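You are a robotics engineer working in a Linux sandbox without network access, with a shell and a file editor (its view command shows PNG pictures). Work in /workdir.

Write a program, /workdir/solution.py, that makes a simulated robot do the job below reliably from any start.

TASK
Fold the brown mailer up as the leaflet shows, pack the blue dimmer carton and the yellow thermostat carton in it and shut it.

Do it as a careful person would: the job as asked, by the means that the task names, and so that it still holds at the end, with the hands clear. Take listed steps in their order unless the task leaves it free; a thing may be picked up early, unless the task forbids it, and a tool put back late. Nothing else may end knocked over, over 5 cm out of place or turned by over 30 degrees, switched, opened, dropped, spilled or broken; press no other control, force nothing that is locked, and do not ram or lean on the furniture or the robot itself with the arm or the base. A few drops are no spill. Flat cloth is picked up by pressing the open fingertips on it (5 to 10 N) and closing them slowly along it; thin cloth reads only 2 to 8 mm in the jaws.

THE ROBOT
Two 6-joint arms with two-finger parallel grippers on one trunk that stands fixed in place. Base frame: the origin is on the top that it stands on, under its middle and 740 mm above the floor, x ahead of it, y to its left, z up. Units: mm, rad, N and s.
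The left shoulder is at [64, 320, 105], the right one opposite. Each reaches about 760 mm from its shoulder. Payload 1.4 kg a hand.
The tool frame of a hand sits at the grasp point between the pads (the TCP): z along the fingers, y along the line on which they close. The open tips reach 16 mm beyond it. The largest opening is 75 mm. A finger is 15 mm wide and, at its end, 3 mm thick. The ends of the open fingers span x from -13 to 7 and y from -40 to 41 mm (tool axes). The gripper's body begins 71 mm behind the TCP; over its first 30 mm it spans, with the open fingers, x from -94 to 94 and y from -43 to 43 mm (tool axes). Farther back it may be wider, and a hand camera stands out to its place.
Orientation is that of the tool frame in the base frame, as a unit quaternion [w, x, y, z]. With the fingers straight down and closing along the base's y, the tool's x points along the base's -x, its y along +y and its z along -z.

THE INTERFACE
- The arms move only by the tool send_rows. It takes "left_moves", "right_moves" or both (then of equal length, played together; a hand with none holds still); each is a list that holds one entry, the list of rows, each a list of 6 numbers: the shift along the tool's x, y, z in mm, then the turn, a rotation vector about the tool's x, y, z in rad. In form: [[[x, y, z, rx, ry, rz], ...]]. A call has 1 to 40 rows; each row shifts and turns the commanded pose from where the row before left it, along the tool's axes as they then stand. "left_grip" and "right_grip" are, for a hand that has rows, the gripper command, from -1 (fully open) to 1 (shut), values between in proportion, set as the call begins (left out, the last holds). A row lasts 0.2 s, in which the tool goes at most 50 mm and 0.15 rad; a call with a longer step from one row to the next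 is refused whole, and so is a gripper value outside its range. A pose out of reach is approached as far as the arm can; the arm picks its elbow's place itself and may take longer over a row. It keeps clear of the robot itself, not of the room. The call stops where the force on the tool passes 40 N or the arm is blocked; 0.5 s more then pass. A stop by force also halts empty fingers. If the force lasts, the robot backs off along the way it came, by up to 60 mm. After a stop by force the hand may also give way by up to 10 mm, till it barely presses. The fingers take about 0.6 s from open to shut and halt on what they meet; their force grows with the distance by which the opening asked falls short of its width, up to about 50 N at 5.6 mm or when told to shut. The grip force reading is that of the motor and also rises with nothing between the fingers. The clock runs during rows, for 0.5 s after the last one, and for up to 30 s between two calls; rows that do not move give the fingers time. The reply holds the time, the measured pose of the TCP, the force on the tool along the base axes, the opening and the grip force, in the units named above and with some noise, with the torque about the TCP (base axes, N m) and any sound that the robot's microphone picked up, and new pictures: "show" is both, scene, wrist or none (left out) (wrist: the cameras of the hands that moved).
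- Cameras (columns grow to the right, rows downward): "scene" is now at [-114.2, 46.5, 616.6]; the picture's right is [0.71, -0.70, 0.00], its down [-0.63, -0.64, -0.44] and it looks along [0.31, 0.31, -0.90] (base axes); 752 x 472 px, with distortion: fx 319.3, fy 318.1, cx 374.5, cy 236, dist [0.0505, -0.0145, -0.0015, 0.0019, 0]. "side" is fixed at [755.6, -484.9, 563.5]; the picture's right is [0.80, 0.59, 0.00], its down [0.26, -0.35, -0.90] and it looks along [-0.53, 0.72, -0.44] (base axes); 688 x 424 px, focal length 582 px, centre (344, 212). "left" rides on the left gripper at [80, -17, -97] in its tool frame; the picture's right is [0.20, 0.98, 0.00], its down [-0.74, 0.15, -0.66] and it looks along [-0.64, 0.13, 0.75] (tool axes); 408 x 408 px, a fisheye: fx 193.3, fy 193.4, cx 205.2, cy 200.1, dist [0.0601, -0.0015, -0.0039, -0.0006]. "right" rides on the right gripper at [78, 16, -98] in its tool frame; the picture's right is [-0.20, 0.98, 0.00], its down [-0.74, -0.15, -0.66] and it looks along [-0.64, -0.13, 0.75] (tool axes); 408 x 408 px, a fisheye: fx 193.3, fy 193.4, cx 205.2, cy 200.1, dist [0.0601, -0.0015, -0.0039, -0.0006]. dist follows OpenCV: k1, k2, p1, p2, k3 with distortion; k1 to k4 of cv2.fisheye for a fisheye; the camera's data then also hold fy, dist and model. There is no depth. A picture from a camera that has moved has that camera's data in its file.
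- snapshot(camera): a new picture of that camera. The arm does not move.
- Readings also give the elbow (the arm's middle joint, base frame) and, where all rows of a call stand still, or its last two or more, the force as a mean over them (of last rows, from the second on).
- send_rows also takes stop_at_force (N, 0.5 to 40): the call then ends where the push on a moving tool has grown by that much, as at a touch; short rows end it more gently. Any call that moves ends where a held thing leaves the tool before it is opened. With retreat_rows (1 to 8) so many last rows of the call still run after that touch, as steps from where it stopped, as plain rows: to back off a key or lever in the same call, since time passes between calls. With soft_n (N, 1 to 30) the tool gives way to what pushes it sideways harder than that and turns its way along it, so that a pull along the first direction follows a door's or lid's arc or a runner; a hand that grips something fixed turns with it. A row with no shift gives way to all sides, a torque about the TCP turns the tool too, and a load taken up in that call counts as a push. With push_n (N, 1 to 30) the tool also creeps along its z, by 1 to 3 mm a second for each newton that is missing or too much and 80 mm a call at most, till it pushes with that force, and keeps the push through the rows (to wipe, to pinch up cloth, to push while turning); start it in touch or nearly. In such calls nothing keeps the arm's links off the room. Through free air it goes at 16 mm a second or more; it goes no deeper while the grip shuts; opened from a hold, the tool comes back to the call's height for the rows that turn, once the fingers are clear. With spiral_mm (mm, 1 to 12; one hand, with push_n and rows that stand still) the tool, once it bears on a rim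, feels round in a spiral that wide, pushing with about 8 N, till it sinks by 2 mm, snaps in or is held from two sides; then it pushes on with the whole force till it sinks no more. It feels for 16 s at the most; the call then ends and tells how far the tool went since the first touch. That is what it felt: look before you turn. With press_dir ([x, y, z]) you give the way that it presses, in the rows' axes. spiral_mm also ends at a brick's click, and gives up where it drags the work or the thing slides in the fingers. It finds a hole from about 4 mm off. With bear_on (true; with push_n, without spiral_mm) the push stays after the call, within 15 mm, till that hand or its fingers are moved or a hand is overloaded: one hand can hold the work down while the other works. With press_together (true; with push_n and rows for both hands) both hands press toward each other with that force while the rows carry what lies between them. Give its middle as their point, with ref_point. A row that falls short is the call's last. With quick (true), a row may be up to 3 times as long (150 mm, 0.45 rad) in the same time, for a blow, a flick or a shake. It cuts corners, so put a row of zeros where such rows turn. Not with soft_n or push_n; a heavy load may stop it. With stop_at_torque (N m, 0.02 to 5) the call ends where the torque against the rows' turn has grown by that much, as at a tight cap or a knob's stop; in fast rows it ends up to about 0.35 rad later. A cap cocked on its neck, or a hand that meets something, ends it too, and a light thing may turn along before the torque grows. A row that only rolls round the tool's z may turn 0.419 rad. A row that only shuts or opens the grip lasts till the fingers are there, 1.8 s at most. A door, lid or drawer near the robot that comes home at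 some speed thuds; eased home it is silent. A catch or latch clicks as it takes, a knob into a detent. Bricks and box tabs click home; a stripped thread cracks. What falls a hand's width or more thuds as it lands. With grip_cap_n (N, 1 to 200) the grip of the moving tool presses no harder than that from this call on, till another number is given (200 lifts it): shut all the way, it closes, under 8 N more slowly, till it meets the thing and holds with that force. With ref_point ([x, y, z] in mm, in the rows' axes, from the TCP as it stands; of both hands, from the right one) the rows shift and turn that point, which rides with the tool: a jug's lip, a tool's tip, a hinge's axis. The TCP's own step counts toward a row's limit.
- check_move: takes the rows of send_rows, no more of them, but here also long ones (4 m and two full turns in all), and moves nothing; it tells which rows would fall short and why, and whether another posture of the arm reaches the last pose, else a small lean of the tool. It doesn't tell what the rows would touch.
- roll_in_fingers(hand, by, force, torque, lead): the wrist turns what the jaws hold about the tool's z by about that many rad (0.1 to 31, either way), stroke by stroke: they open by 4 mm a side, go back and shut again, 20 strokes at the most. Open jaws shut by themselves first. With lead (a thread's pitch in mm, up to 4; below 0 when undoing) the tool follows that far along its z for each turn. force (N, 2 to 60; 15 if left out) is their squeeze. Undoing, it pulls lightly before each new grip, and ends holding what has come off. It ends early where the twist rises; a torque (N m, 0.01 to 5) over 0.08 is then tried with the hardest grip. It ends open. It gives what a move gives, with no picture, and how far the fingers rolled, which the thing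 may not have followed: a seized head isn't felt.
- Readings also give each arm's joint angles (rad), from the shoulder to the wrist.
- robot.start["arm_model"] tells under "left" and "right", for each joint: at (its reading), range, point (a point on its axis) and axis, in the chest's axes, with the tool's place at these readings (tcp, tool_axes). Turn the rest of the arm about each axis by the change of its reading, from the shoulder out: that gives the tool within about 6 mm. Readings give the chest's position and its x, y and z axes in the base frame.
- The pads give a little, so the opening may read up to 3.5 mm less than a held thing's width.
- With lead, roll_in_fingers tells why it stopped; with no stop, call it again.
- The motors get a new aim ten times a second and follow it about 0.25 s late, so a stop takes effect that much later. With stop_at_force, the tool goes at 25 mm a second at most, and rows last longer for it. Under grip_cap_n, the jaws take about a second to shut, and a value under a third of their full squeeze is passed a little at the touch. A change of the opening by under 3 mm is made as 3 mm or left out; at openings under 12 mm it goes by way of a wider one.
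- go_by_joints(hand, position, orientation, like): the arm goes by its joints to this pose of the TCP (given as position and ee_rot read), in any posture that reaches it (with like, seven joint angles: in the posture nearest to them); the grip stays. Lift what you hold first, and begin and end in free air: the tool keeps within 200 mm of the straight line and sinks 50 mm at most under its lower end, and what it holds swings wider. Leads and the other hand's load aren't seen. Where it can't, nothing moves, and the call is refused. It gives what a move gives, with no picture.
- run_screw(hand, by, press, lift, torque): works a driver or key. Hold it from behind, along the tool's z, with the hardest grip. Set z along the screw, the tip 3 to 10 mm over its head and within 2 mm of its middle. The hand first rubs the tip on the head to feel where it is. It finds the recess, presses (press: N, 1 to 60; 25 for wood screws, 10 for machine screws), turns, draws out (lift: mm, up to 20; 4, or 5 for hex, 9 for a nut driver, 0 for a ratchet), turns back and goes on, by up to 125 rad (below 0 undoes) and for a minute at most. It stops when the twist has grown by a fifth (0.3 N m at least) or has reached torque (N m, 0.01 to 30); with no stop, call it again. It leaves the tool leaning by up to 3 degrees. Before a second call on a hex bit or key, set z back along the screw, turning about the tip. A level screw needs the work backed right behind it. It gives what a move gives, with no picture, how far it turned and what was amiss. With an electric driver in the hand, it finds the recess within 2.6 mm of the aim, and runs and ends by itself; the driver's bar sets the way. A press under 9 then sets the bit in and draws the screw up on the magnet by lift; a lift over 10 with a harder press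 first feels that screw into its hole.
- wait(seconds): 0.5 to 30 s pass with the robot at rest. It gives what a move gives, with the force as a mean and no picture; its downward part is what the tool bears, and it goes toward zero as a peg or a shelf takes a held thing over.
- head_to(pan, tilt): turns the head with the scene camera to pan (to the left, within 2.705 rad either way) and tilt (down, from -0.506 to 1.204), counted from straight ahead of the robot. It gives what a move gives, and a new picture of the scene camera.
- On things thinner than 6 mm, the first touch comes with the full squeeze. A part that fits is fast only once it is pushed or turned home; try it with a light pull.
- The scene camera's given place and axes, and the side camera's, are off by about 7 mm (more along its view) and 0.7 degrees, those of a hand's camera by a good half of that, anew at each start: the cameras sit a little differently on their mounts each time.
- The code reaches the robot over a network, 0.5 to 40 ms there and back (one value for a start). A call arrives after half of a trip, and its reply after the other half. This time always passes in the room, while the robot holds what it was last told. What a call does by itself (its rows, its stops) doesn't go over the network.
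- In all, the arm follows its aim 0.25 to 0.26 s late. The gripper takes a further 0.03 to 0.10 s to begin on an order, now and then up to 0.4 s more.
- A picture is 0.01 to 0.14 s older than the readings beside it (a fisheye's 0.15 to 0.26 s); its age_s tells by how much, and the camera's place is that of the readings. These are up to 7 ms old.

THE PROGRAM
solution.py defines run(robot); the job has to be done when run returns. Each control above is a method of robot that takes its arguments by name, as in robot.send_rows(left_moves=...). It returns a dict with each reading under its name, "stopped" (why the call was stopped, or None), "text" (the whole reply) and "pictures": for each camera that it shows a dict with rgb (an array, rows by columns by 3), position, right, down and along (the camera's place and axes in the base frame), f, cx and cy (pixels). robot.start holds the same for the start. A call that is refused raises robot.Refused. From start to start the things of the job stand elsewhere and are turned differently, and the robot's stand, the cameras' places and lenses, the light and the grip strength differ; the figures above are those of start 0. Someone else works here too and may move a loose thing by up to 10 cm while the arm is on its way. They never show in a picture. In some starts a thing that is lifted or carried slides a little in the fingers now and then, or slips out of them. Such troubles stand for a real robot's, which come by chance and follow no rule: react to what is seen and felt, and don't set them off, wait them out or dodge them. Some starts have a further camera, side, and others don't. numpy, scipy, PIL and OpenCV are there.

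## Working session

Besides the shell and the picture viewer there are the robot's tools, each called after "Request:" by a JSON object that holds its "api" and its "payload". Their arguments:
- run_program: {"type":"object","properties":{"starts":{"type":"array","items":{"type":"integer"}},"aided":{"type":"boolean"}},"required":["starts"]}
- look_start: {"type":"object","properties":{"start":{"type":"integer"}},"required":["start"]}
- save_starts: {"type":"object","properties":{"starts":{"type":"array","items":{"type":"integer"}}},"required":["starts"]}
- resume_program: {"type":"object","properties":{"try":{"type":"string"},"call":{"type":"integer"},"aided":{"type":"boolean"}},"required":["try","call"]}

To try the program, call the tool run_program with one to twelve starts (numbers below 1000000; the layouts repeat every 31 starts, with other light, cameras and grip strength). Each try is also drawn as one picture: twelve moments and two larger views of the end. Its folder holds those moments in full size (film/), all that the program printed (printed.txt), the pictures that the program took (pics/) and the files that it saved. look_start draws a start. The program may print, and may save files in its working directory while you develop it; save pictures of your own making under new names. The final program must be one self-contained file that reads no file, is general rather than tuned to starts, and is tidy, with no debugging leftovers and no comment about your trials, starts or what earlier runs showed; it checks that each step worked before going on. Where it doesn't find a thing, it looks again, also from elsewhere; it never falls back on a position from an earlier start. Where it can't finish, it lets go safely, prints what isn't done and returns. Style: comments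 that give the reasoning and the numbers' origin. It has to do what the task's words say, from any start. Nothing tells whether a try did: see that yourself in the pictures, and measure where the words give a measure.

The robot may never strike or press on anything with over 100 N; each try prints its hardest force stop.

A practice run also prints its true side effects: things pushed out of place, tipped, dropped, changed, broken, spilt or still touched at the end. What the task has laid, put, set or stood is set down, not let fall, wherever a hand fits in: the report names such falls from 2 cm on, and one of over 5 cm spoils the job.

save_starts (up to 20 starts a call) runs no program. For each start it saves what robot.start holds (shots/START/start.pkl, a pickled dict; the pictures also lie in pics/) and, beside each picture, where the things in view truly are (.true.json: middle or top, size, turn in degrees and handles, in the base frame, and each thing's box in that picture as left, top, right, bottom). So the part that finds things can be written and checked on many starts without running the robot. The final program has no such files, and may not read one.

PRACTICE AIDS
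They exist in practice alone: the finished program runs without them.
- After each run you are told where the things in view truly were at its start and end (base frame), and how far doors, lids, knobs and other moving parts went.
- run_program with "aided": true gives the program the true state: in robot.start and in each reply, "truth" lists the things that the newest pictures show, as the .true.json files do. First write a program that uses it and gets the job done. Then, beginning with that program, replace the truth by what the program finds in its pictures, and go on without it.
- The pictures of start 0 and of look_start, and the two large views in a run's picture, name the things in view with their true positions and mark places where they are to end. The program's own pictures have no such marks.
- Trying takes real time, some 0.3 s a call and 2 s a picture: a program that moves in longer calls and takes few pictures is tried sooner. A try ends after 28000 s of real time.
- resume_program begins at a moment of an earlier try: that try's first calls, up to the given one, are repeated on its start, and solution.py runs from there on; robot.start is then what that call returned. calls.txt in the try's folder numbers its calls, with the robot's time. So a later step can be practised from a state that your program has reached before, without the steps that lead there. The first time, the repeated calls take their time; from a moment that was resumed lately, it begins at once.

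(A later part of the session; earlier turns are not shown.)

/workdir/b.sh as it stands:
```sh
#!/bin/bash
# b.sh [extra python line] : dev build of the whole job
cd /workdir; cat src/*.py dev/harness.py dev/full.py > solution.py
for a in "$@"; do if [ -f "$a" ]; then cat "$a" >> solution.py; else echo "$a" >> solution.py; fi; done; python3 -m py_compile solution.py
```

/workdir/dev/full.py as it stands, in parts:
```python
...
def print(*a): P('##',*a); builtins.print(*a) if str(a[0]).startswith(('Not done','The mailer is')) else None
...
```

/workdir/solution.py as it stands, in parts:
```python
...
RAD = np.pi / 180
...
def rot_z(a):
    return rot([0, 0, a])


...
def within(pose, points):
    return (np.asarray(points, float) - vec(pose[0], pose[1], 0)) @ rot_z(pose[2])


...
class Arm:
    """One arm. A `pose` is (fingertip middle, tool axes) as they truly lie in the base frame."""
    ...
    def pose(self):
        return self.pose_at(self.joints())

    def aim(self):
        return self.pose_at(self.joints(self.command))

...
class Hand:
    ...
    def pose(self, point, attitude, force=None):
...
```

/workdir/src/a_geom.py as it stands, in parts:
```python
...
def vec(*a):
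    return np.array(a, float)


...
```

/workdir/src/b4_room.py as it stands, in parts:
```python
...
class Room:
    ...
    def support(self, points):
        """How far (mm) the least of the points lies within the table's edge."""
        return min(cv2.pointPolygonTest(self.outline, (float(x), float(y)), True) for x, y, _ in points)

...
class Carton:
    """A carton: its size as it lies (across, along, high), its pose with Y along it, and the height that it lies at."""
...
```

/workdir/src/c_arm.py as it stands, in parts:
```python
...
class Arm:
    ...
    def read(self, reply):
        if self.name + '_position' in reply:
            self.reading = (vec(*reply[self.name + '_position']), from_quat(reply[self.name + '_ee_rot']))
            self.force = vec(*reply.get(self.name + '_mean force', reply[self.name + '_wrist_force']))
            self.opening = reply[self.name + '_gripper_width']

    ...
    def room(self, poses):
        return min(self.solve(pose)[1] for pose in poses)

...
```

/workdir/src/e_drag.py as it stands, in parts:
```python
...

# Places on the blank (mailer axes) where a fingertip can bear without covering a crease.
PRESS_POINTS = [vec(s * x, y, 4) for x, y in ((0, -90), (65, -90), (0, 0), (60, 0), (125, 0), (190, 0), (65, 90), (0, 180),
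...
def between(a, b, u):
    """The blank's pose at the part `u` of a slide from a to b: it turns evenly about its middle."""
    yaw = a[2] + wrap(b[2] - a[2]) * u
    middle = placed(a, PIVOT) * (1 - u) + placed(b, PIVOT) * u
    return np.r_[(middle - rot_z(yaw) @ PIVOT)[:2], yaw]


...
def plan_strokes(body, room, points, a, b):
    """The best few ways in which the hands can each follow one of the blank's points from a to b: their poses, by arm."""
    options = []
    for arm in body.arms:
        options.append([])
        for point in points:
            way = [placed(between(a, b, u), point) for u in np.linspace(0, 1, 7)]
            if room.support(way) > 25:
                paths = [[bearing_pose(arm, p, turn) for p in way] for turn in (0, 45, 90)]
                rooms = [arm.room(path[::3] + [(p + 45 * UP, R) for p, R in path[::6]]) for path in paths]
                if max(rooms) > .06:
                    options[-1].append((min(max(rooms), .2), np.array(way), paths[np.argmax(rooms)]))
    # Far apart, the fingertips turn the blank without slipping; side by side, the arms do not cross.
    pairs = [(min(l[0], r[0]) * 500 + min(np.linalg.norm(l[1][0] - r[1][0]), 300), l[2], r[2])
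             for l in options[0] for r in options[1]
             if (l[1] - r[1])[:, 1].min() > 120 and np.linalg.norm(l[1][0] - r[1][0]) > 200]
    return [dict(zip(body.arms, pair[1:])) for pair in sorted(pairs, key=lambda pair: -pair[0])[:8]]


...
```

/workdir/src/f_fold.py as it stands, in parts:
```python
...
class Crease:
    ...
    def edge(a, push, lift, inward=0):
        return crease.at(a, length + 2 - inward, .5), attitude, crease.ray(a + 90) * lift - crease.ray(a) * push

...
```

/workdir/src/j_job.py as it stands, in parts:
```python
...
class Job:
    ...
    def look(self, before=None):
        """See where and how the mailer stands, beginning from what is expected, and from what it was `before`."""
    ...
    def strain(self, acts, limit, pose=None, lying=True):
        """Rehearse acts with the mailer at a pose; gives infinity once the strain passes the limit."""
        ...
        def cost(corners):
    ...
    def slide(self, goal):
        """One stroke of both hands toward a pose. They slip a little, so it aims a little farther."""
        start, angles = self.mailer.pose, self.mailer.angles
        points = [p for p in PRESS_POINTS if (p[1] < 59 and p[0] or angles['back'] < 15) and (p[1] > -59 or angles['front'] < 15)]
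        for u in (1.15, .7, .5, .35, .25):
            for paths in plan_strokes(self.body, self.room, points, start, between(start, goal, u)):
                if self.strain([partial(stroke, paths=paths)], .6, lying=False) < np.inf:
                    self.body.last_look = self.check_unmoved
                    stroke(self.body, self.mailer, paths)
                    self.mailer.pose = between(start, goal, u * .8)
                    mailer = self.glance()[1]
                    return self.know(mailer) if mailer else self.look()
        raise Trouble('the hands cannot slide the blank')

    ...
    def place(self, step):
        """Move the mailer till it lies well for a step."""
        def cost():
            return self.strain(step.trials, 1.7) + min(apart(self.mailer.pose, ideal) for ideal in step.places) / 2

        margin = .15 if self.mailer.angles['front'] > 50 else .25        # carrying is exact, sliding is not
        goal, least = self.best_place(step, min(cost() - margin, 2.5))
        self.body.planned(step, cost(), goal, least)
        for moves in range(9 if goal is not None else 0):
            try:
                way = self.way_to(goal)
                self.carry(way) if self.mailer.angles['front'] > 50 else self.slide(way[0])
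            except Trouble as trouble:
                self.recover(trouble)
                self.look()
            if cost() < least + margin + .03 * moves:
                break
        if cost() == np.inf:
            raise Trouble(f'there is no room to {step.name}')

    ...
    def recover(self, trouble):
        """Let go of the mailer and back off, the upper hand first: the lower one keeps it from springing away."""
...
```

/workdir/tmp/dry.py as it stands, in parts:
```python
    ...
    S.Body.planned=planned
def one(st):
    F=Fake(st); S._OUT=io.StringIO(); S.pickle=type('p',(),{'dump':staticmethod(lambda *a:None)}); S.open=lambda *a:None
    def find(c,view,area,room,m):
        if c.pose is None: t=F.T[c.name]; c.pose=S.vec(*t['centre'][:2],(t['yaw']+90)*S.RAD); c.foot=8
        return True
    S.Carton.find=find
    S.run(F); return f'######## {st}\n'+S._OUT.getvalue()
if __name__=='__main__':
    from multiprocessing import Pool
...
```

View /workdir/tmp/s.png

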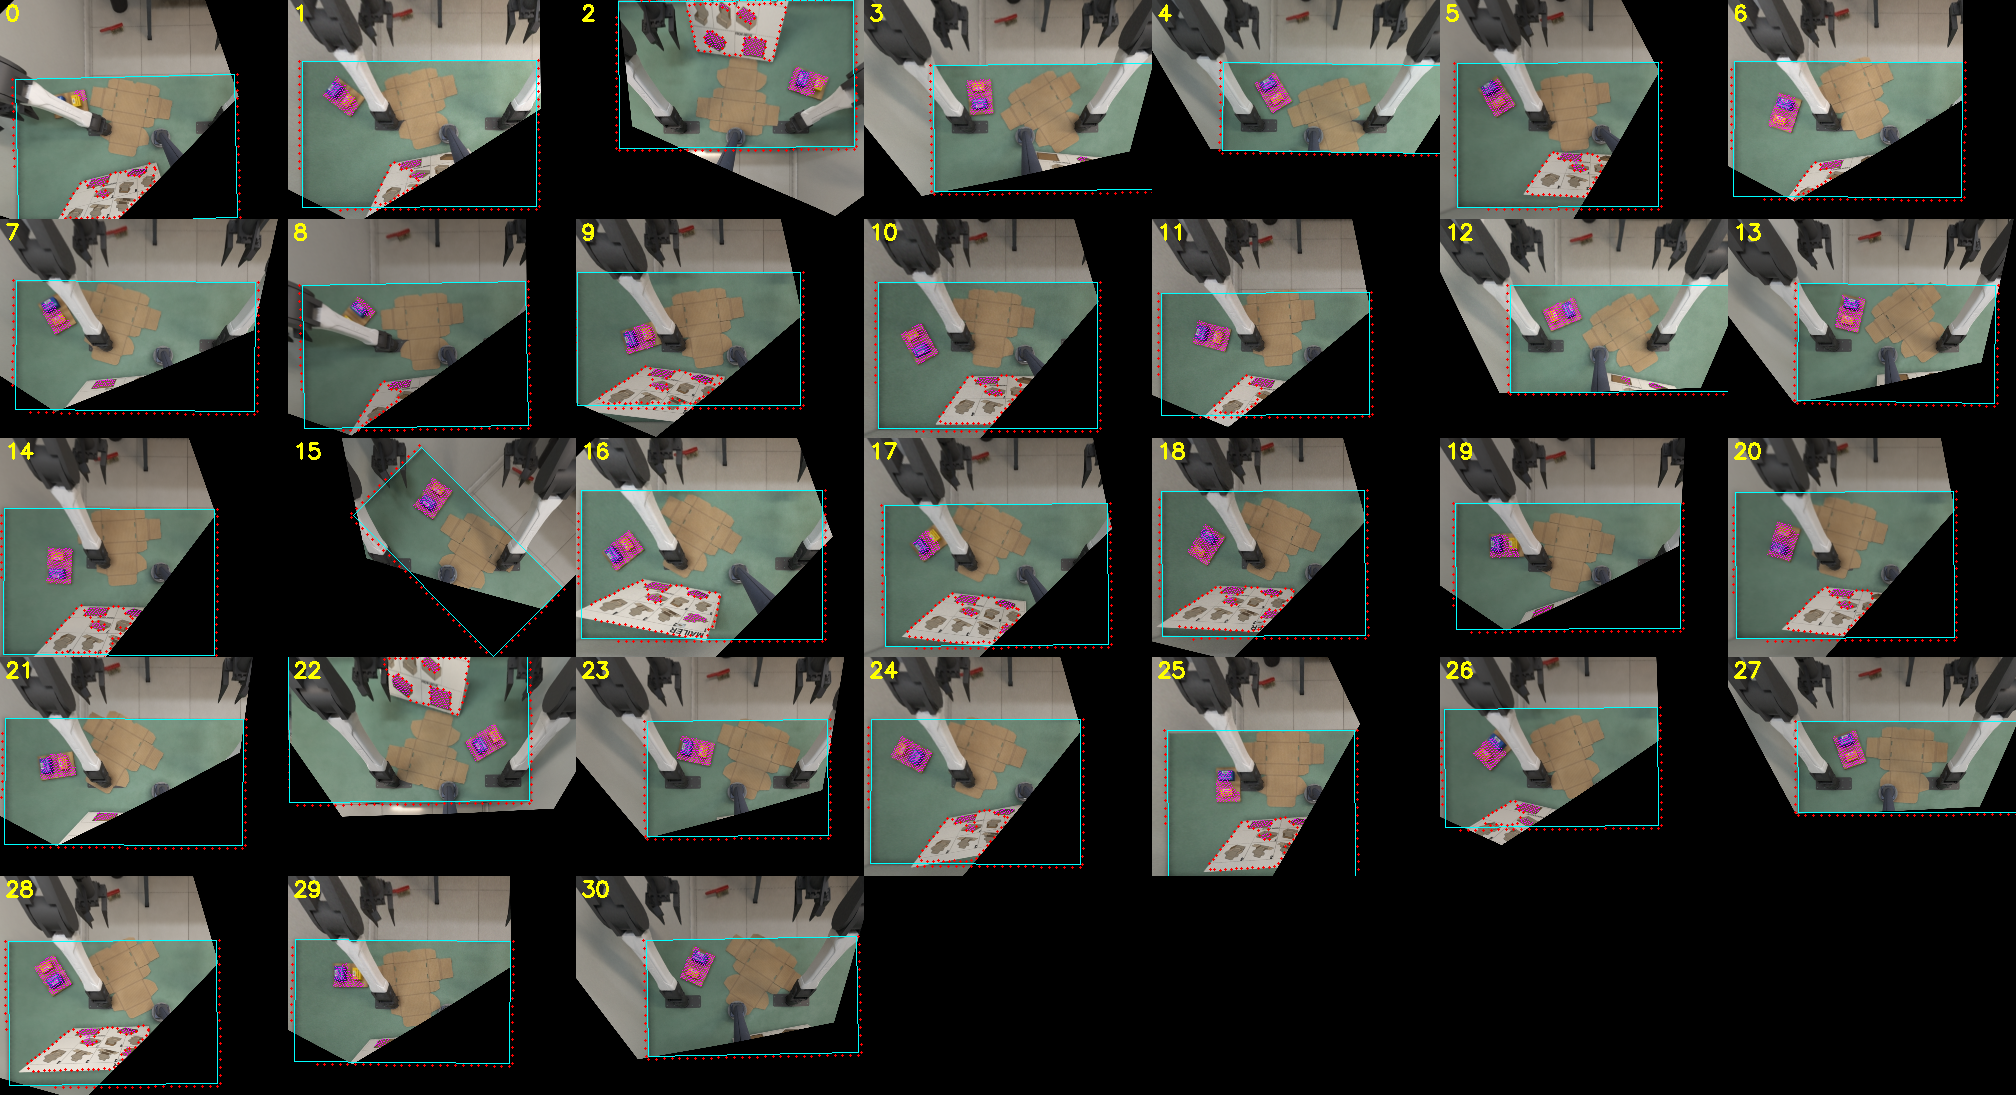

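```bash
cd /workdir; python3 - <<'E'
def sub(f,a,b,n=1):
    s=open(f).read(); assert a in s,(f,a); open(f,'w').write(s.replace(a,b) if n==0 else s.replace(a,b,n))
sub('tmp/dry.py',"    S.Carton.find=find\n","    S.Carton.find=find\n    S.cv2.minAreaRect=(lambda p:_mar(np.vstack([p,np.float32([[200,p[:,1].max()-1280]])]))) if F.start['head pan, tilt'][0]>.3 and st not in(2,22,15) else _mar\n")
sub('tmp/dry.py',"def one(st):","_mar=S.cv2.minAreaRect\ndef one(st):")
sub('src/j_job.py','''            except Trouble as trouble:
                self.recover(trouble)
                self.look()
            if cost()''','''            except Trouble as trouble:
                self.recover(trouble)
                self.look()
            if cost()''')
E
./b.sh; export OMP_NUM_THREADS=1 OPENBLAS_NUM_THREADS=1; time W=1 python3 tmp/dry.py 8 0 1 3 2>&1 | uniq -c | cut -c5-170
```

```text
  1 ######## 8
  1    plan raise the back wall: here inf -> [285.  15. -16.] 0.30 cpu1
  1       ideal (0.8, 'move', '1 - (self.gaps(balls[:', 'right', 'raise_back_wall', 1408, '[ 352. -284.  125.]')
  1    stroke from [216. 145.  95.]
  1    stroke from [253.  83.  51.]
  1    stroke from [273.  39.  13.]
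  2       why (0.34, 'lay', '.75 - np.linalg.norm(c', '', 'strain', 1953, '')
  1    plan fold the left ears in: here inf -> [295.   0. -90.] 0.30 cpu4
  1    carry to [295.   0. -90.] left -1 45
  1    plan fold the right ears in: here inf -> [325.   0. -90.] 0.38 cpu5
  1       ideal (1.93, 'move', '1 - (self.gaps(balls[:', 'right', 'fold_ears', 1515, '[ 183. -135.   85.]')
  1    carry to [325.   0. -90.] left -1 45
  1 ## The mailer is folded, packed and shut.
  1 calls 325 t 800.4999999999999 cpu 11
  1 ######## 0
  1    plan raise the back wall: here inf -> [255.  35. -16.] 0.39 cpu2
  1       ideal (1.14, 'move', '(30 - self.room.suppor', 'right', 'raise_back_wall', 1386, '[330. -98.   4.]')
  1    stroke from [185. 162.  80.]
  8 ## the hands cannot slide the blank
  1 ## there is no room to raise the back wall
  1 ## Not done: find the mailer
  1 calls 25 t 63.900000000000006 cpu 6
  1 ######## 1
  1    plan raise the back wall: here inf -> [285.  15. -16.] 0.31 cpu7
  1       ideal (1.0, 'move', '1 - (self.gaps(balls[:', 'right', 'take_edge', 1356, '[ 358. -306.   49.]')
  1    stroke from [233. 183. 104.]
  1    stroke from [266. 105.  56.]
  1    stroke from [279.  48.  16.]
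  2       why (0.34, 'lay', '.75 - np.linalg.norm(c', '', 'strain', 1953, '')
  1    plan fold the right ears in: here inf -> [325.   0. -90.] 0.38 cpu10
  1       ideal (2.19, 'move', '1 - (self.gaps(balls[:', 'right', 'fold_ears', 1515, '[ 183. -135.   85.]')
  1    carry to [325.   0. -90.] left -1 45
  1 ## The mailer is folded, packed and shut.
  1 calls 321 t 797.0999999999998 cpu 11
  1 ######## 3
  1    plan raise the back wall: here inf -> [285. -55. 186.] 0.48 cpu15
  1       ideal (1.2, 'move', '1 - (self.gaps(balls[:', 'left', 'raise_back_wall', 1412, '[285.  97. -27.]')
  1    stroke from [196. -88. 121.]
  1    stroke from [234. -70. 147.]
  1    stroke from [263. -60. 169.]
  1    plan raise the back wall: here 0.50 cpu16
  1    plan raise the front wall: here 0.50 cpu17
  1    plan fold the left ears in: here inf -> [295. -80. -90.] 0.50 cpu18
  1       ideal (1.73, 'move', '1 - (self.gaps(balls[:', 'left', 'fold_ears', 1515, '[183. 135.  85.]')
  1    carry to [295. -80. 270.] left -1 -45
  1    plan fold the right ears in: here inf -> [ 325.    0. -110.] 0.55 cpu19
  1       why (0.31, 'lay', '1.5 - self.gaps(cloud)', '', 'strain', 1953, '')
  1       ideal (1.16, 'lay', '1.5 - self.gaps(cloud)', '', 'strain', 1953, '')
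  1    carry to [325.  -0. 250.] left -1 45
  1    plan crease the left side wall: here 1.51 -> [340. -80. -90.] 0.53 cpu20
  1       ideal (1.46, 'move', '1 - (self.gaps(balls[:', 'left', 'take_edge', 1356, '[283. 224.  30.]')
  1    carry to [340. -80. 270.] left -1 45
  1    plan crease the right side wall: here 0.53 -> [295.   0. -90.] 0.30 cpu21
  1    carry to [295.   0. 270.] left -1 45
  1    plan roll the left side wall over: here 1.23 -> [340. -20. -90.] 0.42 cpu22
  1       ideal (1.23, 'move', '1 - (self.gaps(balls[:', 'left', 'roll_over', 1569, '[280. 169.  10.]')
  1    carry to [340. -20. 270.] left -1 45
  1    plan pack the blue dimmer carton: here 0.86 -> [295.   0. -90.] 0.30 cpu23
  1    carry to [295.   0. 270.] left -1 45
  1 ## The mailer is folded, packed and shut.
  1 calls 353 t 867.0999999999996 cpu 15
  1 Not done: find the mailer
  3 The mailer is folded, packed and shut.
real	0m26.136s
user	0m42.259s
sys	0m0.267s
```

```bash
cd /workdir; cat > tmp/dbg.py <<'E'
import sys,os; os.environ['W']='1'; sys.argv=['x']; from dry import *
_s=S.Job.slide
def slide(j,goal):
    try: return _s(j,goal)
    except S.Trouble:
        print('at',j.mailer.pose*[1,1,1/S.RAD],'goal',goal*[1,1,1/S.RAD],j.room.outline)
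        for u in (1.15,.5,.25):
            ps=S.plan_strokes(j.body,j.room,S.PRESS_POINTS,j.mailer.pose,S.between(j.mailer.pose,goal,u)); print(u,len(ps))
            for p in ps: print('  ',j.strain([S.partial(S.stroke,paths=p)],9,lying=False),S.WHY)
        raise KeyError
S.Job.slide=slide
one(0)
E
cd tmp; python3 dbg.py
```

```text
at [203.5 131.   60.6] goal [255.  35. -16.] [[-472.6  780.3]
 [-445.5 -509.4]
 [ 339.4 -492.9]
 [ 312.3  796.8]]
1.15 0
0.5 0
0.25 0
```

```bash
cd /workdir; python3 - <<'E'
def sub(f,a,b,n=1):
    s=open(f).read(); assert a in s,(f,a); open(f,'w').write(s.replace(a,b) if n==0 else s.replace(a,b,n))
def cut(f,a,b,new):
    s=open(f).read(); i=s.index(a); j=s.index(b,i) if b else len(s); open(f,'w').write(s[:i]+new+s[j:])
f='src/e_drag.py'
cut(f,'# Places on the blank','PIVOT =','''# Places on the blank (mailer axes) where a fingertip can bear, 25 mm or more from its edge.
PRESS_POINTS = ([vec(x, y, 4) for x in (-55, 0, 55) for y in range(-95, 266, 45)]
                + [vec(s * x, y, 4) for s in (1, -1) for x in (110, 150, 195) for y in (-28, 28)]
                + [vec(s * 110, y, 4) for s in (1, -1) for y in (-88, 88)])
''')
sub(f,"> 120 and np.linalg.norm(l[1][0] - r[1][0]) > 200]","> 100 and np.linalg.norm(l[1][0] - r[1][0]) > 160]")
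sub(f,"room.support(way) > 25","room.support(way) > 20")
sub('src/j_job.py',"if (p[1] < 59 and p[0] or angles['back'] < 15)","if (p[1] < 0 or angles['back'] < 15)")
E
./b.sh; export OMP_NUM_THREADS=1 OPENBLAS_NUM_THREADS=1; time W=1 python3 tmp/dry.py 0 25 11 2 22 15 2>&1 | grep -v "ideal\|^The mailer" | uniq -c | cut -c5-150
```

```text
  1 ######## 0
  1    plan raise the back wall: here inf -> [255.  35. -16.] 0.39 cpu2
  1    stroke from [185. 162.  80.]
  1    stroke from [210. 119.  53.]
  1    stroke from [237.  66.  14.]
  2       why (0.33, 'lay', '.75 - np.linalg.norm(c', '', 'strain', 1954, '')
  1    plan fold the left ears in: here inf -> [280.   0. -90.] 0.37 cpu6
  1       why (0.33, 'lay', '(45 - self.room.suppor', '', 'strain', 1954, '')
  1    carry to [280.   0. -90.] left -1 45
  1    plan fold the right ears in: here inf -> [280.   0. -80.] 0.45 cpu7
  1       why (0.33, 'lay', '(45 - self.room.suppor', '', 'strain', 1954, '')
  1    carry to [280.   0. -80.] left -1 45
  1    plan crease the left side wall: here inf -> [280.   0. -90.] 0.37 cpu8
  1       why (0.33, 'lay', '(45 - self.room.suppor', '', 'strain', 1954, '')
  1    carry to [280.   0. -90.] left -1 45
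  2       why (0.33, 'lay', '(45 - self.room.suppor', '', 'strain', 1954, '')
  1    plan pack the blue dimmer carton: here 0.94 -> [250.   0. -90.] 0.41 cpu11
  1    carry to [250.   0. -90.] left -1 45
  1    plan fold the wings and the tuck: here 1.35 -> [265.   0. -90.] 0.60 cpu13
  1       why (0.52, 'lay', '(45 - self.room.suppor', '', 'strain', 1954, '')
  1    carry to [265.   0. -90.] left -1 45
  1    plan lower the lid: here 0.60 -> [250.   0. -90.] 0.41 cpu14
  1    carry to [250.   0. -90.] left -1 45
  1 ## The mailer is folded, packed and shut.
  1 calls 353 t 856.8999999999996 cpu 15
  1 ######## 25
  1    plan raise the back wall: here inf -> [270.  35. -16.] 0.36 cpu2
  1    stroke from [222. 164.  89.]
  1    stroke from [256.  81.  30.]
  2       why (0.33, 'lay', '.75 - np.linalg.norm(c', '', 'strain', 1954, '')
  1    plan fold the left ears in: here inf -> [295.   0. -90.] 0.33 cpu4
  1       why (0.33, 'lay', '(45 - self.room.suppor', '', 'strain', 1954, '')
  1    carry to [295.   0. -90.] left -1 45
  1    plan fold the right ears in: here inf -> [295.   0. -80.] 0.42 cpu5
  1       why (0.33, 'lay', '(45 - self.room.suppor', '', 'strain', 1954, '')
  1    carry to [295.   0. -80.] left -1 45
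  1    plan crease the left side wall: here inf -> [295.   0. -90.] 0.33 cpu6
  1       why (0.33, 'lay', '(45 - self.room.suppor', '', 'strain', 1954, '')
  1    carry to [295.   0. -90.] left -1 45
  2       why (0.33, 'lay', '(45 - self.room.suppor', '', 'strain', 1954, '')
  1    plan pack the blue dimmer carton: here 0.90 -> [265.   0. -90.] 0.38 cpu9
  1    carry to [265.   0. -90.] left -1 45
  1    plan fold the wings and the tuck: here 0.98 -> [265. -20. -90.] 0.39 cpu11
  1    carry to [265. -20. -90.] left -1 45
  1 ## The mailer is folded, packed and shut.
  1 calls 341 t 840.9000000000002 cpu 12
  1 ######## 11
  1    plan raise the back wall: here inf -> [270.  35. -16.] 0.37 cpu14
  1    stroke from [234. 211.  95.]
  1    stroke from [258. 130.  51.]
  2       why (0.36, 'lay', '.75 - np.linalg.norm(c', '', 'strain', 1954, '')
  1    plan fold the right ears in: here inf -> [295.   0. -80.] 0.38 cpu17
  1    carry to [295.   0. -80.] left -1 45
  1    plan fold the left ears in: here 0.54 -> [295. -20. -90.] 0.35 cpu18
  1    carry to [295. -20. -90.] left -1 45
  1    plan crease the right side wall: here 0.84 -> [295.   0. -90.] 0.30 cpu19
  1    carry to [295.  -0. -90.] left -1 45
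  1    plan pack the blue dimmer carton: here 0.86 -> [265.   0. -90.] 0.38 cpu21
  1    carry to [265.  -0. -90.] left -1 45
  1    plan fold the wings and the tuck: here inf -> [295.   0. -90.] 0.86 cpu27
  1       why (0.86, 'lay', '(45 - self.room.suppor', '', 'strain', 1954, '')
  1    carry to [295.  -0. -90.] left -1 45
  1    plan lower the lid: here 0.86 -> [265.   0. -90.] 0.38 cpu28
  1    carry to [265.  -0. -90.] left -1 45
  1    plan tuck the lid in: here 1.21 -> [265.  40. -90.] 0.42 cpu29
  9 ## the left hand has no way to [206.  45.  92.]
  1 ## The mailer is folded, packed and shut.
  1 calls 347 t 836.3 cpu 34
  1 ######## 2
  1    plan raise the back wall: here inf -> [285.  15. -16.] 1.35 cpu26
  1       why (1.35, 'lay', '1.5 - self.gaps(cloud)', '', 'strain', 1954, '')
  1    stroke from [139.  -7. 263.]
  1    stroke from [144.  -2. 301.]
  1    stroke from [273.  13. 341.]
  1    plan raise the back wall: here 1.32 cpu35
  1       why (1.32, 'lay', '1.5 - self.gaps(cloud)', '', 'strain', 1954, '')
  1    plan raise the front wall: here 1.32 -> [210. 115. -16.] 0.61 cpu36
  9 ## the hands cannot slide the blank
  1    plan fold the right ears in: here inf -> [ 280.  140. -110.] 0.82 cpu48
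  1       why (0.3, 'move', 'lean / (12 * RAD))', 'right', 'fold_ears', 1518, '[178.  30.  36.]')
  1    carry to [280. 140. 250.] left -1 45
  1    plan fold the left ears in: here 1.35 -> [280. -40. -80.] 0.83 cpu53
  1       why (0.64, 'move', '1 - (self.gaps(balls[:', 'left', 'fold_ears', 1521, '[355.  96.  35.]')
  1    carry to [280. -40. 280.] left -1 45
  1    plan crease the right side wall: here 1.34 -> [280.  40. -90.] 0.41 cpu54
  1    carry to [280.  40. 270.] left -1 45
  1    plan fold the wings and the tuck: here inf -> [ 355.  100. -100.] 2.26 cpu68
  1       why (1.88, 'move', '1 - (self.gaps(balls[:', 'right', 'take_wing', 1688, '[397. -13. 120.]')
  9    carry to [355. 100. 260.] left -1 45
  1 ## there is no room to fold the wings and the tuck
  1 ## Not done: fold the wings and the tuck; lower the lid; tuck the lid in; press the lid shut
  1 calls 332 t 776.2 cpu 54
  1 ######## 22
  1    plan raise the back wall: here inf -> [270.  45. 196.] 1.33 cpu56
  1       why (1.17, 'lay', '1.5 - self.gaps(cloud)', '', 'strain', 1954, '')
  9 ## the hands cannot slide the blank
  1 ## there is no room to raise the back wall
  1 ## Not done: find the mailer
  1 calls 10 t 30.000000000000004 cpu 25
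  1 ######## 15
  1 ## the left hand has no way to [230. 400. 110.]
  1 ## Not done: find the mailer
  1 calls 1 t 2.3 cpu 1
  1 Not done: fold the wings and the tuck; lower the lid; tuck the lid in; press the lid shut
  1 Not done: find the mailer
real	1m12.487s
user	2m21.825s
sys	0m0.653s
```

```bash
cd /workdir; ./b.sh "NOTES=('raise','crease','roll','tuck','pack','lower')"
```

```text
(no output)
```

Request:
{"api": "run_program", "payload": {"starts": [1], "aided": true}}

```text
start 1: the program ran to its end; ended at 501 s after 179 calls; force stops 0; side effects: none; picture: runs/079_start1/film.png
truly, at the start (base frame, mm): brown mailer middle [220.0, 180.0, 2.0], turned 104.0 degrees; blue dimmer carton middle [233.0, 598.0, 19.0], turned 142.0 degrees; brown mailer inside top [216.0, 179.0, 3.0], turned 104.0 degrees; yellow thermostat carton middle [177.0, 527.0, 17.0], turned 142.0 degrees; brown mailer right front ear middle [279.0, 314.0, 2.0], turned to -0.0 degrees (shut 90.0, open 0.0); brown mailer front wall middle [308.0, 201.0, 2.0], turned to 0.0 degrees (shut 90.0, open 0.0); brown mailer right outer wall middle [190.0, 301.0, 2.0], turned to -0.0 degrees (shut 90.0, open 0.0); brown mailer left front ear middle [335.0, 88.0, 2.0], turned to -0.0 degrees (shut 90.0, open 0.0); brown mailer right wall top middle [182.0, 335.0, 2.0], turned to 0.0 degrees (shut 90.0, open 0.0); brown mailer right inner wall middle [174.0, 368.0, 2.0], turned to 0.0 degrees (shut 90.0, open 0.0); brown mailer left outer wall middle [250.0, 58.0, 2.0], turned to -0.0 degrees (shut 90.0, open 0.0); brown mailer right back ear middle [106.0, 271.0, 2.0], turned to 0.0 degrees (shut 90.0, open 0.0); brown mailer back wall middle [132.0, 158.0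, 2.0], turned to -0.0 degrees (shut 90.0, open 0.0); brown mailer left wall top middle [259.0, 24.0, 2.0], turned to 0.0 degrees (shut 90.0, open 0.0); brown mailer left inner wall middle [267.0, -9.0, 2.0], turned to 0.0 degrees (shut 90.0, open 0.0); order board middle [206.0, 564.0, 4.0], turned 142.0 degrees
truly, at the end (base frame, mm): brown mailer middle [303.0, -17.0, 2.0], turned -97.0 degrees; blue dimmer carton middle [233.0, 598.0, 19.0], turned 142.0 degrees; brown mailer inside top [307.0, -17.0, 3.0], turned -97.0 degrees; yellow thermostat carton middle [177.0, 527.0, 17.0], turned 142.0 degrees; order board middle [206.0, 564.0, 4.0], turned 142.0 degrees; brown mailer right inner wall middle [279.0, -209.0, 2.0], turned to 0.0 degrees (shut 90.0, open 0.0); brown mailer right wall top middle [283.0, -175.0, 2.0], turned to -0.0 degrees (shut 90.0, open 0.0); brown mailer left inner wall middle [327.0, 176.0, 2.0], turned to 0.1 degrees (shut 90.0, open 0.0); brown mailer right outer wall middle [287.0, -141.0, 2.0], turned to 0.1 degrees (shut 90.0, open 0.0); brown mailer right front ear middle [213.0, -121.0, 28.0], turned to -21.2 degrees (shut 90.0, open 0.0); brown mailer right lid wing middle [368.0, -131.0, 121.0], turned to 0.1 degrees (shut 90.0, open 0.0); brown mailer left wall top middle [322.0, 142.0, 2.0], turned to 0.2 degrees (shut 90.0, open 0.0); brown mailer right back ear middle [367.0, -137.0, 29.0], turned to -34.2 degrees (shut 90.0, open 0.0); brown mailer left outer wall middle [318.0, 107.0, 2.0], turned to 0.0 degrees (shut 90.0, open 0.0); brown mailer left front ear middle [273.0, 77.0, 37.0], turned to 91.6 degrees (shut 90.0, open 0.0); brown mailer left lid wing middle [395.0, 78.0, 121.0], turned to -1.4 degrees (shut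 90.0, open 0.0)
truly, parts that move: brown mailer right front ear turns from 90 (shut) to 0 (open) degrees: -0 at the start, -47.4 to 0.4 on the way, -21.2 at the end; brown mailer front wall turns from 90 (shut) to 0 (open) degrees: 0 at the start, 0 to 152 on the way, 75.7 at the end; brown mailer right outer wall turns from 90 (shut) to 0 (open) degrees: -0 at the start, -0 to 2.7 on the way, 0.1 at the end; brown mailer left front ear turns from 90 (shut) to 0 (open) degrees: -0 at the start, -47.4 to 157.5 on the way, 91.6 at the end; brown mailer right wall top turns from 90 (shut) to 0 (open) degrees: 0 at the start, 0 to 0 on the way, -0 at the end; brown mailer right inner wall turns from 90 (shut) to 0 (open) degrees: 0 at the start, 0 to 0.1 on the way, 0 at the end; brown mailer left outer wall turns from 90 (shut) to 0 (open) degrees: -0 at the start, -0 to 2.5 on the way, 0 at the end; brown mailer right back ear turns from 90 (shut) to 0 (open) degrees: 0 at the start, -71.2 to 0.2 on the way, -34.2 at the end
Not done: fold the left ears in; fold the right ears in; crease the left side wall; crease the right side wall; roll the left side wall over; roll the right side wall over; pack the blue dimmer carton; pack the yellow thermostat carton; fold the wings and the tuck; lower the lid; tuck the lid in; press the lid shut
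```

```bash
cd /workdir; cat > o.sh <<'E'
#!/bin/bash
cd /workdir; d=$(ls -d runs/${1:-}* | tail -1); echo "== $d"; cat $d/out.txt | sed -E 's/ (l|r)(be|fe|iw|ow|wt)=-?[0-9]+//g' | cut -c1-${W:-200}
E
./o.sh
```

```text
== runs/079_start1
   6 t12 seen [231. 179.] 104 d0.003 s0.97 e[11.2 -1.2] -0.0
   21 t39 seen [231. 179.] 104 d0.003 s0.97 e[11.2 -1.1] -0.1
survey [1, 3, 3] [-0.3  0.   0.1  2.5 -1.5  0.5 12.3  0.9 -2.2] [ 0.5 -0.3  0.2  3.4  2.4 -2.9 14.5  1.9 -6.8] [-0.7  2.5  4.7 -1.  -0.5  0.3] [0.1] [ 3.6 -1.1]
   plan raise the back wall: here inf -> [285. -15. 196.] 0.30 cpu4
   27 t56 seen [224. 180.] 104 d0.007 s0.62 e[4.2 0. ] 0.1
   32 t68 seen [263. -49.] 179 d0.008 s0.66 e[ 7.5 -0.8] -0.1
   35 t74 seen [261. -48.] 179 d0.007 s0.86 e[ 5.8 -0.1] 0.5
   41 t84 seen [288. -11.] -163 d0.000 s0.85 e[ 4.7 -0.4] 0.3
   44 t93 seen [288. -11.] -163 d0.000 s1.00 e[ 4.6 -0.3] 0.3
   59 t124 seen [288. -11.] -163 d0.000 s1.00 e[ 4.6 -0.3] 0.3
survey [2, 6, 5] [-0.3 -0.   0.4  2.5 -1.8  0.8 12.8 -0.2 -1.5] [ 0.4  0.   0.2  3.   2.3 -2.9 13.7  2.  -4.3] [-0.9  3.3  5.3 -0.8 -0.6  0.5] [0.1] [5.2 0.3]
   plan raise the back wall: here 0.32 cpu8
== 59 t124 raise the back wall #1
   62 t133 seen [288. -11.] -163 d0.000 s0.94 e[4.8 0.2] 0.2
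69       lifted True: l [-57.2 -88.6 118.8] e[ 12.9 -55.9  -3.6] F[  1.7 -11.    5.6] w0 r [-20.2  82.6  -1.9] e[-31.3  -8.7  40.3] F[-0.   4.  21.3] w0 | M[287.0, -23.0] -163.0 t37 bw=37 fw=9
73       under: l [-54.5 -60.7 101.9] e[ 2.2 -6.7 -6.4] F[ 1.2 -2.3 -1.5] w50 r [-20.2  85.8  -1.9] e[-31.2  -8.7  40.4] F[ 0.7  4.  22.7] w0 | M[286.0, -20.0] -163.0 t32 bw=32 fw=3
78       held: l [-51.1 -78.2  23.3] e[-22.9  41.3  45.2] F[ 0.4 -4.6 12.2] w2 r [ -9.7 306.2  85.9] e[-0.   0.7  0.9] F[ 0.7 -1.6 -0.3] w0 | M[286.0, -16.0] -164.0 t0 bw=7 fw=52
81       under: l [-51.2 -77.9  23.2] e[-23.   41.5  45.1] F[ 1.4 -5.8 13.6] w2 r [  1.  196.9 127.8] e[-1.6  5.9 -3.6] F[-0.8  3.6  0.6] w50 | M[286.0, -16.0] -164.0 t0 bw=30 fw=53 l=8 tf=2
87       pushed: l [-51.4 -78.3  23.3] e[-21.9  42.7  45.1] F[ 0.4 -3.5 11.8] w2 r [-23.7  43.2  52. ] e[-5.6  8.2 -2.6] F[-2.   3.3  2.1] w0 | M[283.0, -18.0] -165.0 t0 bw=110 fw=52
91       pressed: l [-53.5 -84.6  16.9] e[-17.5  29.   43. ] F[-0.8 -0.3  9.5] w2 r [-17.7   9.   17.1] e[-52.2 -17.7  48.1] F[-3.1  5.8 19.3] w0 | M[283.0, -17.0] -164.0 t0 bw=161 fw=34 l=-10 tf=-3
98 t213 seen [289. -13.] -164 d0.000 s1.00 e[4.6 0.5] -0.0 f29 b90 be+-33 be--25
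   plan raise the front wall: here 0.31 cpu13
== 98 t213 raise the front wall #1
   101 t230 seen [289. -13.] -164 d0.000 s0.53 e[4.9 0.4] 0.0
104       held: l [ -56.  -155.    37.2] e[ 0.6 -1.8  0.7] F[-0.8 -0.6  0.1] w0 r [70.9  6.8  1.8] e[-36.  -22.1  37. ] F[ 1.3  1.  23. ] w0 | M[284.0, -13.0] -164.0 t0 bw=91 fw=29
113       pressed: l [-46.6 -22.7  21.5] e[-12.4  34.4  52.2] F[ 0.6 -6.  16.6] w0 r [71.1  6.4  2.1] e[-35.2 -23.7  37.3] F[ 0.7  2.5 21.9] w0 | M[286.0, -17.0] -167.0 t0 bw=91 fw=152
118 t269 seen [290. -17.] -167 d0.000 s1.00 e[4.4 0.2] 0.3 f87 b90 fe+-19 be+-35 fe--21 be--24 o--6 t-7 i-7
   plan fold the left ears in: here inf -> [295.   0. -90.] 0.30 cpu18
   120 t280 seen [291. -16.] -167 d0.000 s0.83 e[4.6 0.5] 0.3
127 t296 seen [297.  -1.] -90 d0.000 s1.00 e[4.7 0.4] -0.1 f85 b85 fe+-20 be+-35 fe--19 be--35
== 127 t296 fold the left ears in #1
   130 t309 seen [296.  -2.] -90 d0.000 s0.78 e[ 4.5 -0.6] -0.1
140 t348 seen [308. -15.] -97 d0.000 s1.00 e[5.  0.9] -0.2 f86 b84 fe+-21 be+-34 fe-28 be--35
   plan fold the left ears in: here 0.41 cpu28
== 140 t348 fold the left ears in #2
   143 t361 seen [308. -16.] -97 d0.000 s0.75 e[ 4.8 -0.2] -0.1
153 t399 seen [307. -15.] -97 d0.000 s1.00 e[4.5 0.5] -0.1 f73 b82 fe+-20 be+-35 fe-89 be--36
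   plan fold the left ears in: here 0.41 cpu33
== 153 t399 fold the left ears in #3
   156 t412 seen [307. -16.] -97 d0.000 s0.75 e[ 4.2 -0.3] -0.0
166 t450 seen [307. -16.] -97 d0.000 s1.00 e[3.7 0.4] -0.2 f73 b82 fe+-19 be+-35 fe-94 be--36
   plan fold the left ears in: here 0.41 cpu39
== 166 t450 fold the left ears in #4
   169 t464 seen [306. -16.] -97 d0.000 s0.75 e[ 3.3 -0.4] -0.1
179 t501 seen [307. -16.] -97 d0.000 s1.00 e[3.7 1. ] -0.1 f73 b82 fe+-20 be+-35 fe-94 be--37
## could not fold the left ears in
## Not done: fold the left ears in; fold the right ears in; crease the left side wall; crease the right side wall; roll the left side wall over; roll the right side wall over; pack the blue dimmer car
calls 179 t 501.0 cpu 43
```

```bash
cd /workdir; cat > tmp/lg.py <<'E'
# lg.py RUN a b : readings of calls a..b in mailer axes
import sys,pickle,glob,os; sys.path.insert(0,'/workdir'); os.chdir('/workdir/tmp')
from solution import *
import builtins; print=builtins.print
d=sorted(glob.glob(f'../runs/{sys.argv[1]}*'))[-1]; log=pickle.load(open(d+'/log.pkl','rb')); a,b=int(sys.argv[2]),int(sys.argv[3]); M=None; cur={}
st=pickle.load(open('../shots/0/start.pkl','rb')); arms={n:Arm(n,st) for n in('left','right')}
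for e in log:
    r=e['reply']
    for t in r.get('truth') or []:
        if t['name']=='brown mailer': M=vec(*t['centre'][:2],t['yaw']*RAD)
    for A in arms.values(): A.read(r)
    if a<=e['n']<=b:
        s=f"{e['n']} t{r.get('t',0):.0f} {e['name'][:6]} { {k[:7]:round(v,2) for k,v in e['args'].items() if isinstance(v,(int,float))} }"
        for n,A in arms.items():
            A.command,A.offset,_=e['cmd'][n]; p=A.pose()[0]
            if abs(p[1])<330 or p[2]<100: s+=f" | {n[0]} {within(M,p).round()} e{(rot_z(-M[2])@(p-A.aim()[0])).round()} F{(rot_z(-M[2])@A.force).round()} w{A.opening:.0f}"
        print(s,r.get('heard') or '',(r.get('stopped') or '')[:50])
E
python3 tmp/lg.py 079 128 152; ls runs/079_start1/film; ls -la --time-style=full-iso runs/079_start1/pics | sed -n '4p;$p'; ls -la --time-style=full-iso runs/079_start1/*.pkl
```

```text
128 t304 send_r {'left_gr': 1.0} | l [-139. -107.   85.] e[-3. -0.  0.] F[ 1. -0.  1.] w0  
129 t308 send_r {'right_g': 1.0} | l [-139. -107.   85.] e[-3. -0.  0.] F[-0. -1.  2.] w0 | r [37. -7. 89.] e[ 3. -2.  0.] F[ 2. -1.  0.] w0  
130 t309 head_t {'pan': 0.0, 'tilt': 1.15} | l [-139. -107.   85.] e[-3. -0.  0.] F[ 0. -0.  1.] w0 | r [37. -7. 89.] e[ 3. -2.  0.] F[ 2. -1.  0.] w0  
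131 t311 send_r {} | l [-139. -108.   85.] e[-3. -0.  0.] F[ 0. -1.  1.] w0 | r [25. -6. 15.] e[0. 0. 3.] F[-1.  3.  0.] w0  
132 t315 send_r {} | l [-139. -108.   85.] e[-3. -0.  0.] F[ 0. -1.  1.] w0 | r [ 31. -11.   0.] e[-53.  36.  44.] F[ 0.  0. 17.] w0  
133 t323 send_r {} | l [-86. -66.  23.] e[-22.  -1. -13.] F[-13.   2.   4.] w0 | r [ 28. -13.   1.] e[-44.  37.  44.] F[ 4. -0. 19.] w0  
134 t326 send_r {} | l [-202.   64.   44.] e[-0.  0.  2.] F[ 2. -7. -0.] w0 | r [ 28. -12.   0.] e[-45.  37.  44.] F[ 3. -0. 19.] w0  
135 t334 send_r {} | l [-70.  34.  50.] e[-1. -1.  1.] F[-2. -2. -1.] w0 | r [ 28. -12.   0.] e[-46.  37.  44.] F[ 3.  0. 19.] w0  
136 t337 send_r {} | l [-195.  -32.   71.] e[-0. -1.  1.] F[-0.  1. -2.] w0 | r [ 28. -12.   0.] e[-46.  37.  44.] F[ 2.  0. 18.] w0  
137 t339 send_r {} | l [-193.  -30.   70.] e[ 0. -0.  0.] F[ 0. -1. -1.] w0 | r [ 24. -14.  87.] e[ 3.  0. -2.] F[-0. -1. -1.] w0  
138 t344 send_r {'right_g': -1.0} | l [-193.  -30.   71.] e[ 0. -0.  1.] F[ 0. -1. -0.] w0  
139 t346 send_r {'left_gr': -1.0}  
140 t348 head_t {'pan': 0.0, 'tilt': 1.15}  
141 t356 send_r {'left_gr': 1.0} | l [-138. -107.   88.] e[-1. -1.  3.] F[ 1. -1.  3.] w0  
142 t360 send_r {'right_g': 1.0} | l [-138. -108.   88.] e[-1. -1.  3.] F[ 1. -0.  1.] w0 | r [35. -7. 89.] e[ 1. -2. -0.] F[1. 0. 0.] w0  
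143 t361 head_t {'pan': 0.0, 'tilt': 1.15} | l [-138. -108.   87.] e[-1. -1.  2.] F[-0. -1.  1.] w0 | r [35. -8. 89.] e[ 1. -2. -0.] F[ 2. -0. -0.] w0  
144 t362 send_r {} | l [-138. -108.   87.] e[-1. -1.  2.] F[ 1. -1.  2.] w0 | r [24. -5. 15.] e[ 0. -0.  3.] F[ 2. -1.  2.] w0  
145 t366 send_r {} | l [-138. -108.   87.] e[-1. -1.  2.] F[ 1. -0.  1.] w0 | r [29. -9.  0.] e[-57.  33.  43.] F[-0. -1. 15.] w0  
146 t374 send_r {} | l [-54. -42.  37.] e[-0.  5.  1.] F[-1.  2. -0.] w0 | r [ 29. -10.   0.] e[-57.  33.  43.] F[-0. -0. 16.] w0  
147 t378 send_r {} | l [-180.  101.   42.] e[-3.  0.  0.] F[  2. -10.  -1.] w0 | r [ 29. -10.   0.] e[-57.  33.  43.] F[-1.  1. 16.] w0  
148 t386 send_r {} | l [-51.  55.  49.] e[-2. -2.  0.] F[-2. -2. -0.] w0 | r [ 29. -10.   0.] e[-57.  33.  43.] F[-1. -0. 16.] w0  
149 t388 send_r {} | l [-181.    5.   71.] e[ 1. -1.  1.] F[ 1. -2.  3.] w0 | r [ 29. -10.   0.] e[-57.  32.  43.] F[-1.  0. 16.] w0  
150 t391 send_r {} | l [-181.    5.   71.] e[ 1. -1.  1.] F[ 1. -1. -0.] w0 | r [35. -5. 87.] e[ 1.  0. -2.] F[ 2. -2. -4.] w0  
151 t395 send_r {'right_g': -1.0} | l [-181.    5.   71.] e[ 1. -1.  1.] F[ 0. -1.  0.] w0  
152 t398 send_r {'left_gr': -1.0}  
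00_0s.png
01_38s.png
02_68s.png
03_93s.png
04_140s.png
05_186s.png
06_252s.png
07_295s.png
08_344s.png
09_386s.png
10_450s.png
11_501s.png
-rw-r--r-- 1 agent agent    272 1970-01-01 00:00:00.000000000 +0000 000_left.json
-rw-r--r-- 1 agent agent 546670 1970-01-01 00:00:00.000000000 +0000 208_scene.png
-rw-r--r-- 1 agent agent 48251435 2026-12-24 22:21:13.409854215 +0000 runs/079_start1/log.pkl
-rw-r--r-- 1 agent agent    89048 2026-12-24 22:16:13.440039375 +0000 runs/079_start1/state127.pkl
-rw-r--r-- 1 agent agent    89048 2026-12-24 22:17:45.143936547 +0000 runs/079_start1/state140.pkl
-rw-r--r-- 1 agent agent    89048 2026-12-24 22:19:04.427095625 +0000 runs/079_start1/state153.pkl
-rw-r--r-- 1 agent agent    89048 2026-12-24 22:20:28.288253227 +0000 runs/079_start1/state166.pkl
-rw-r--r-- 1 agent agent    88763 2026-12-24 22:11:32.328289839 +0000 runs/079_start1/state59.pkl
-rw-r--r-- 1 agent agent    89047 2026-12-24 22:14:07.849270716 +0000 runs/079_start1/state98.pkl
```

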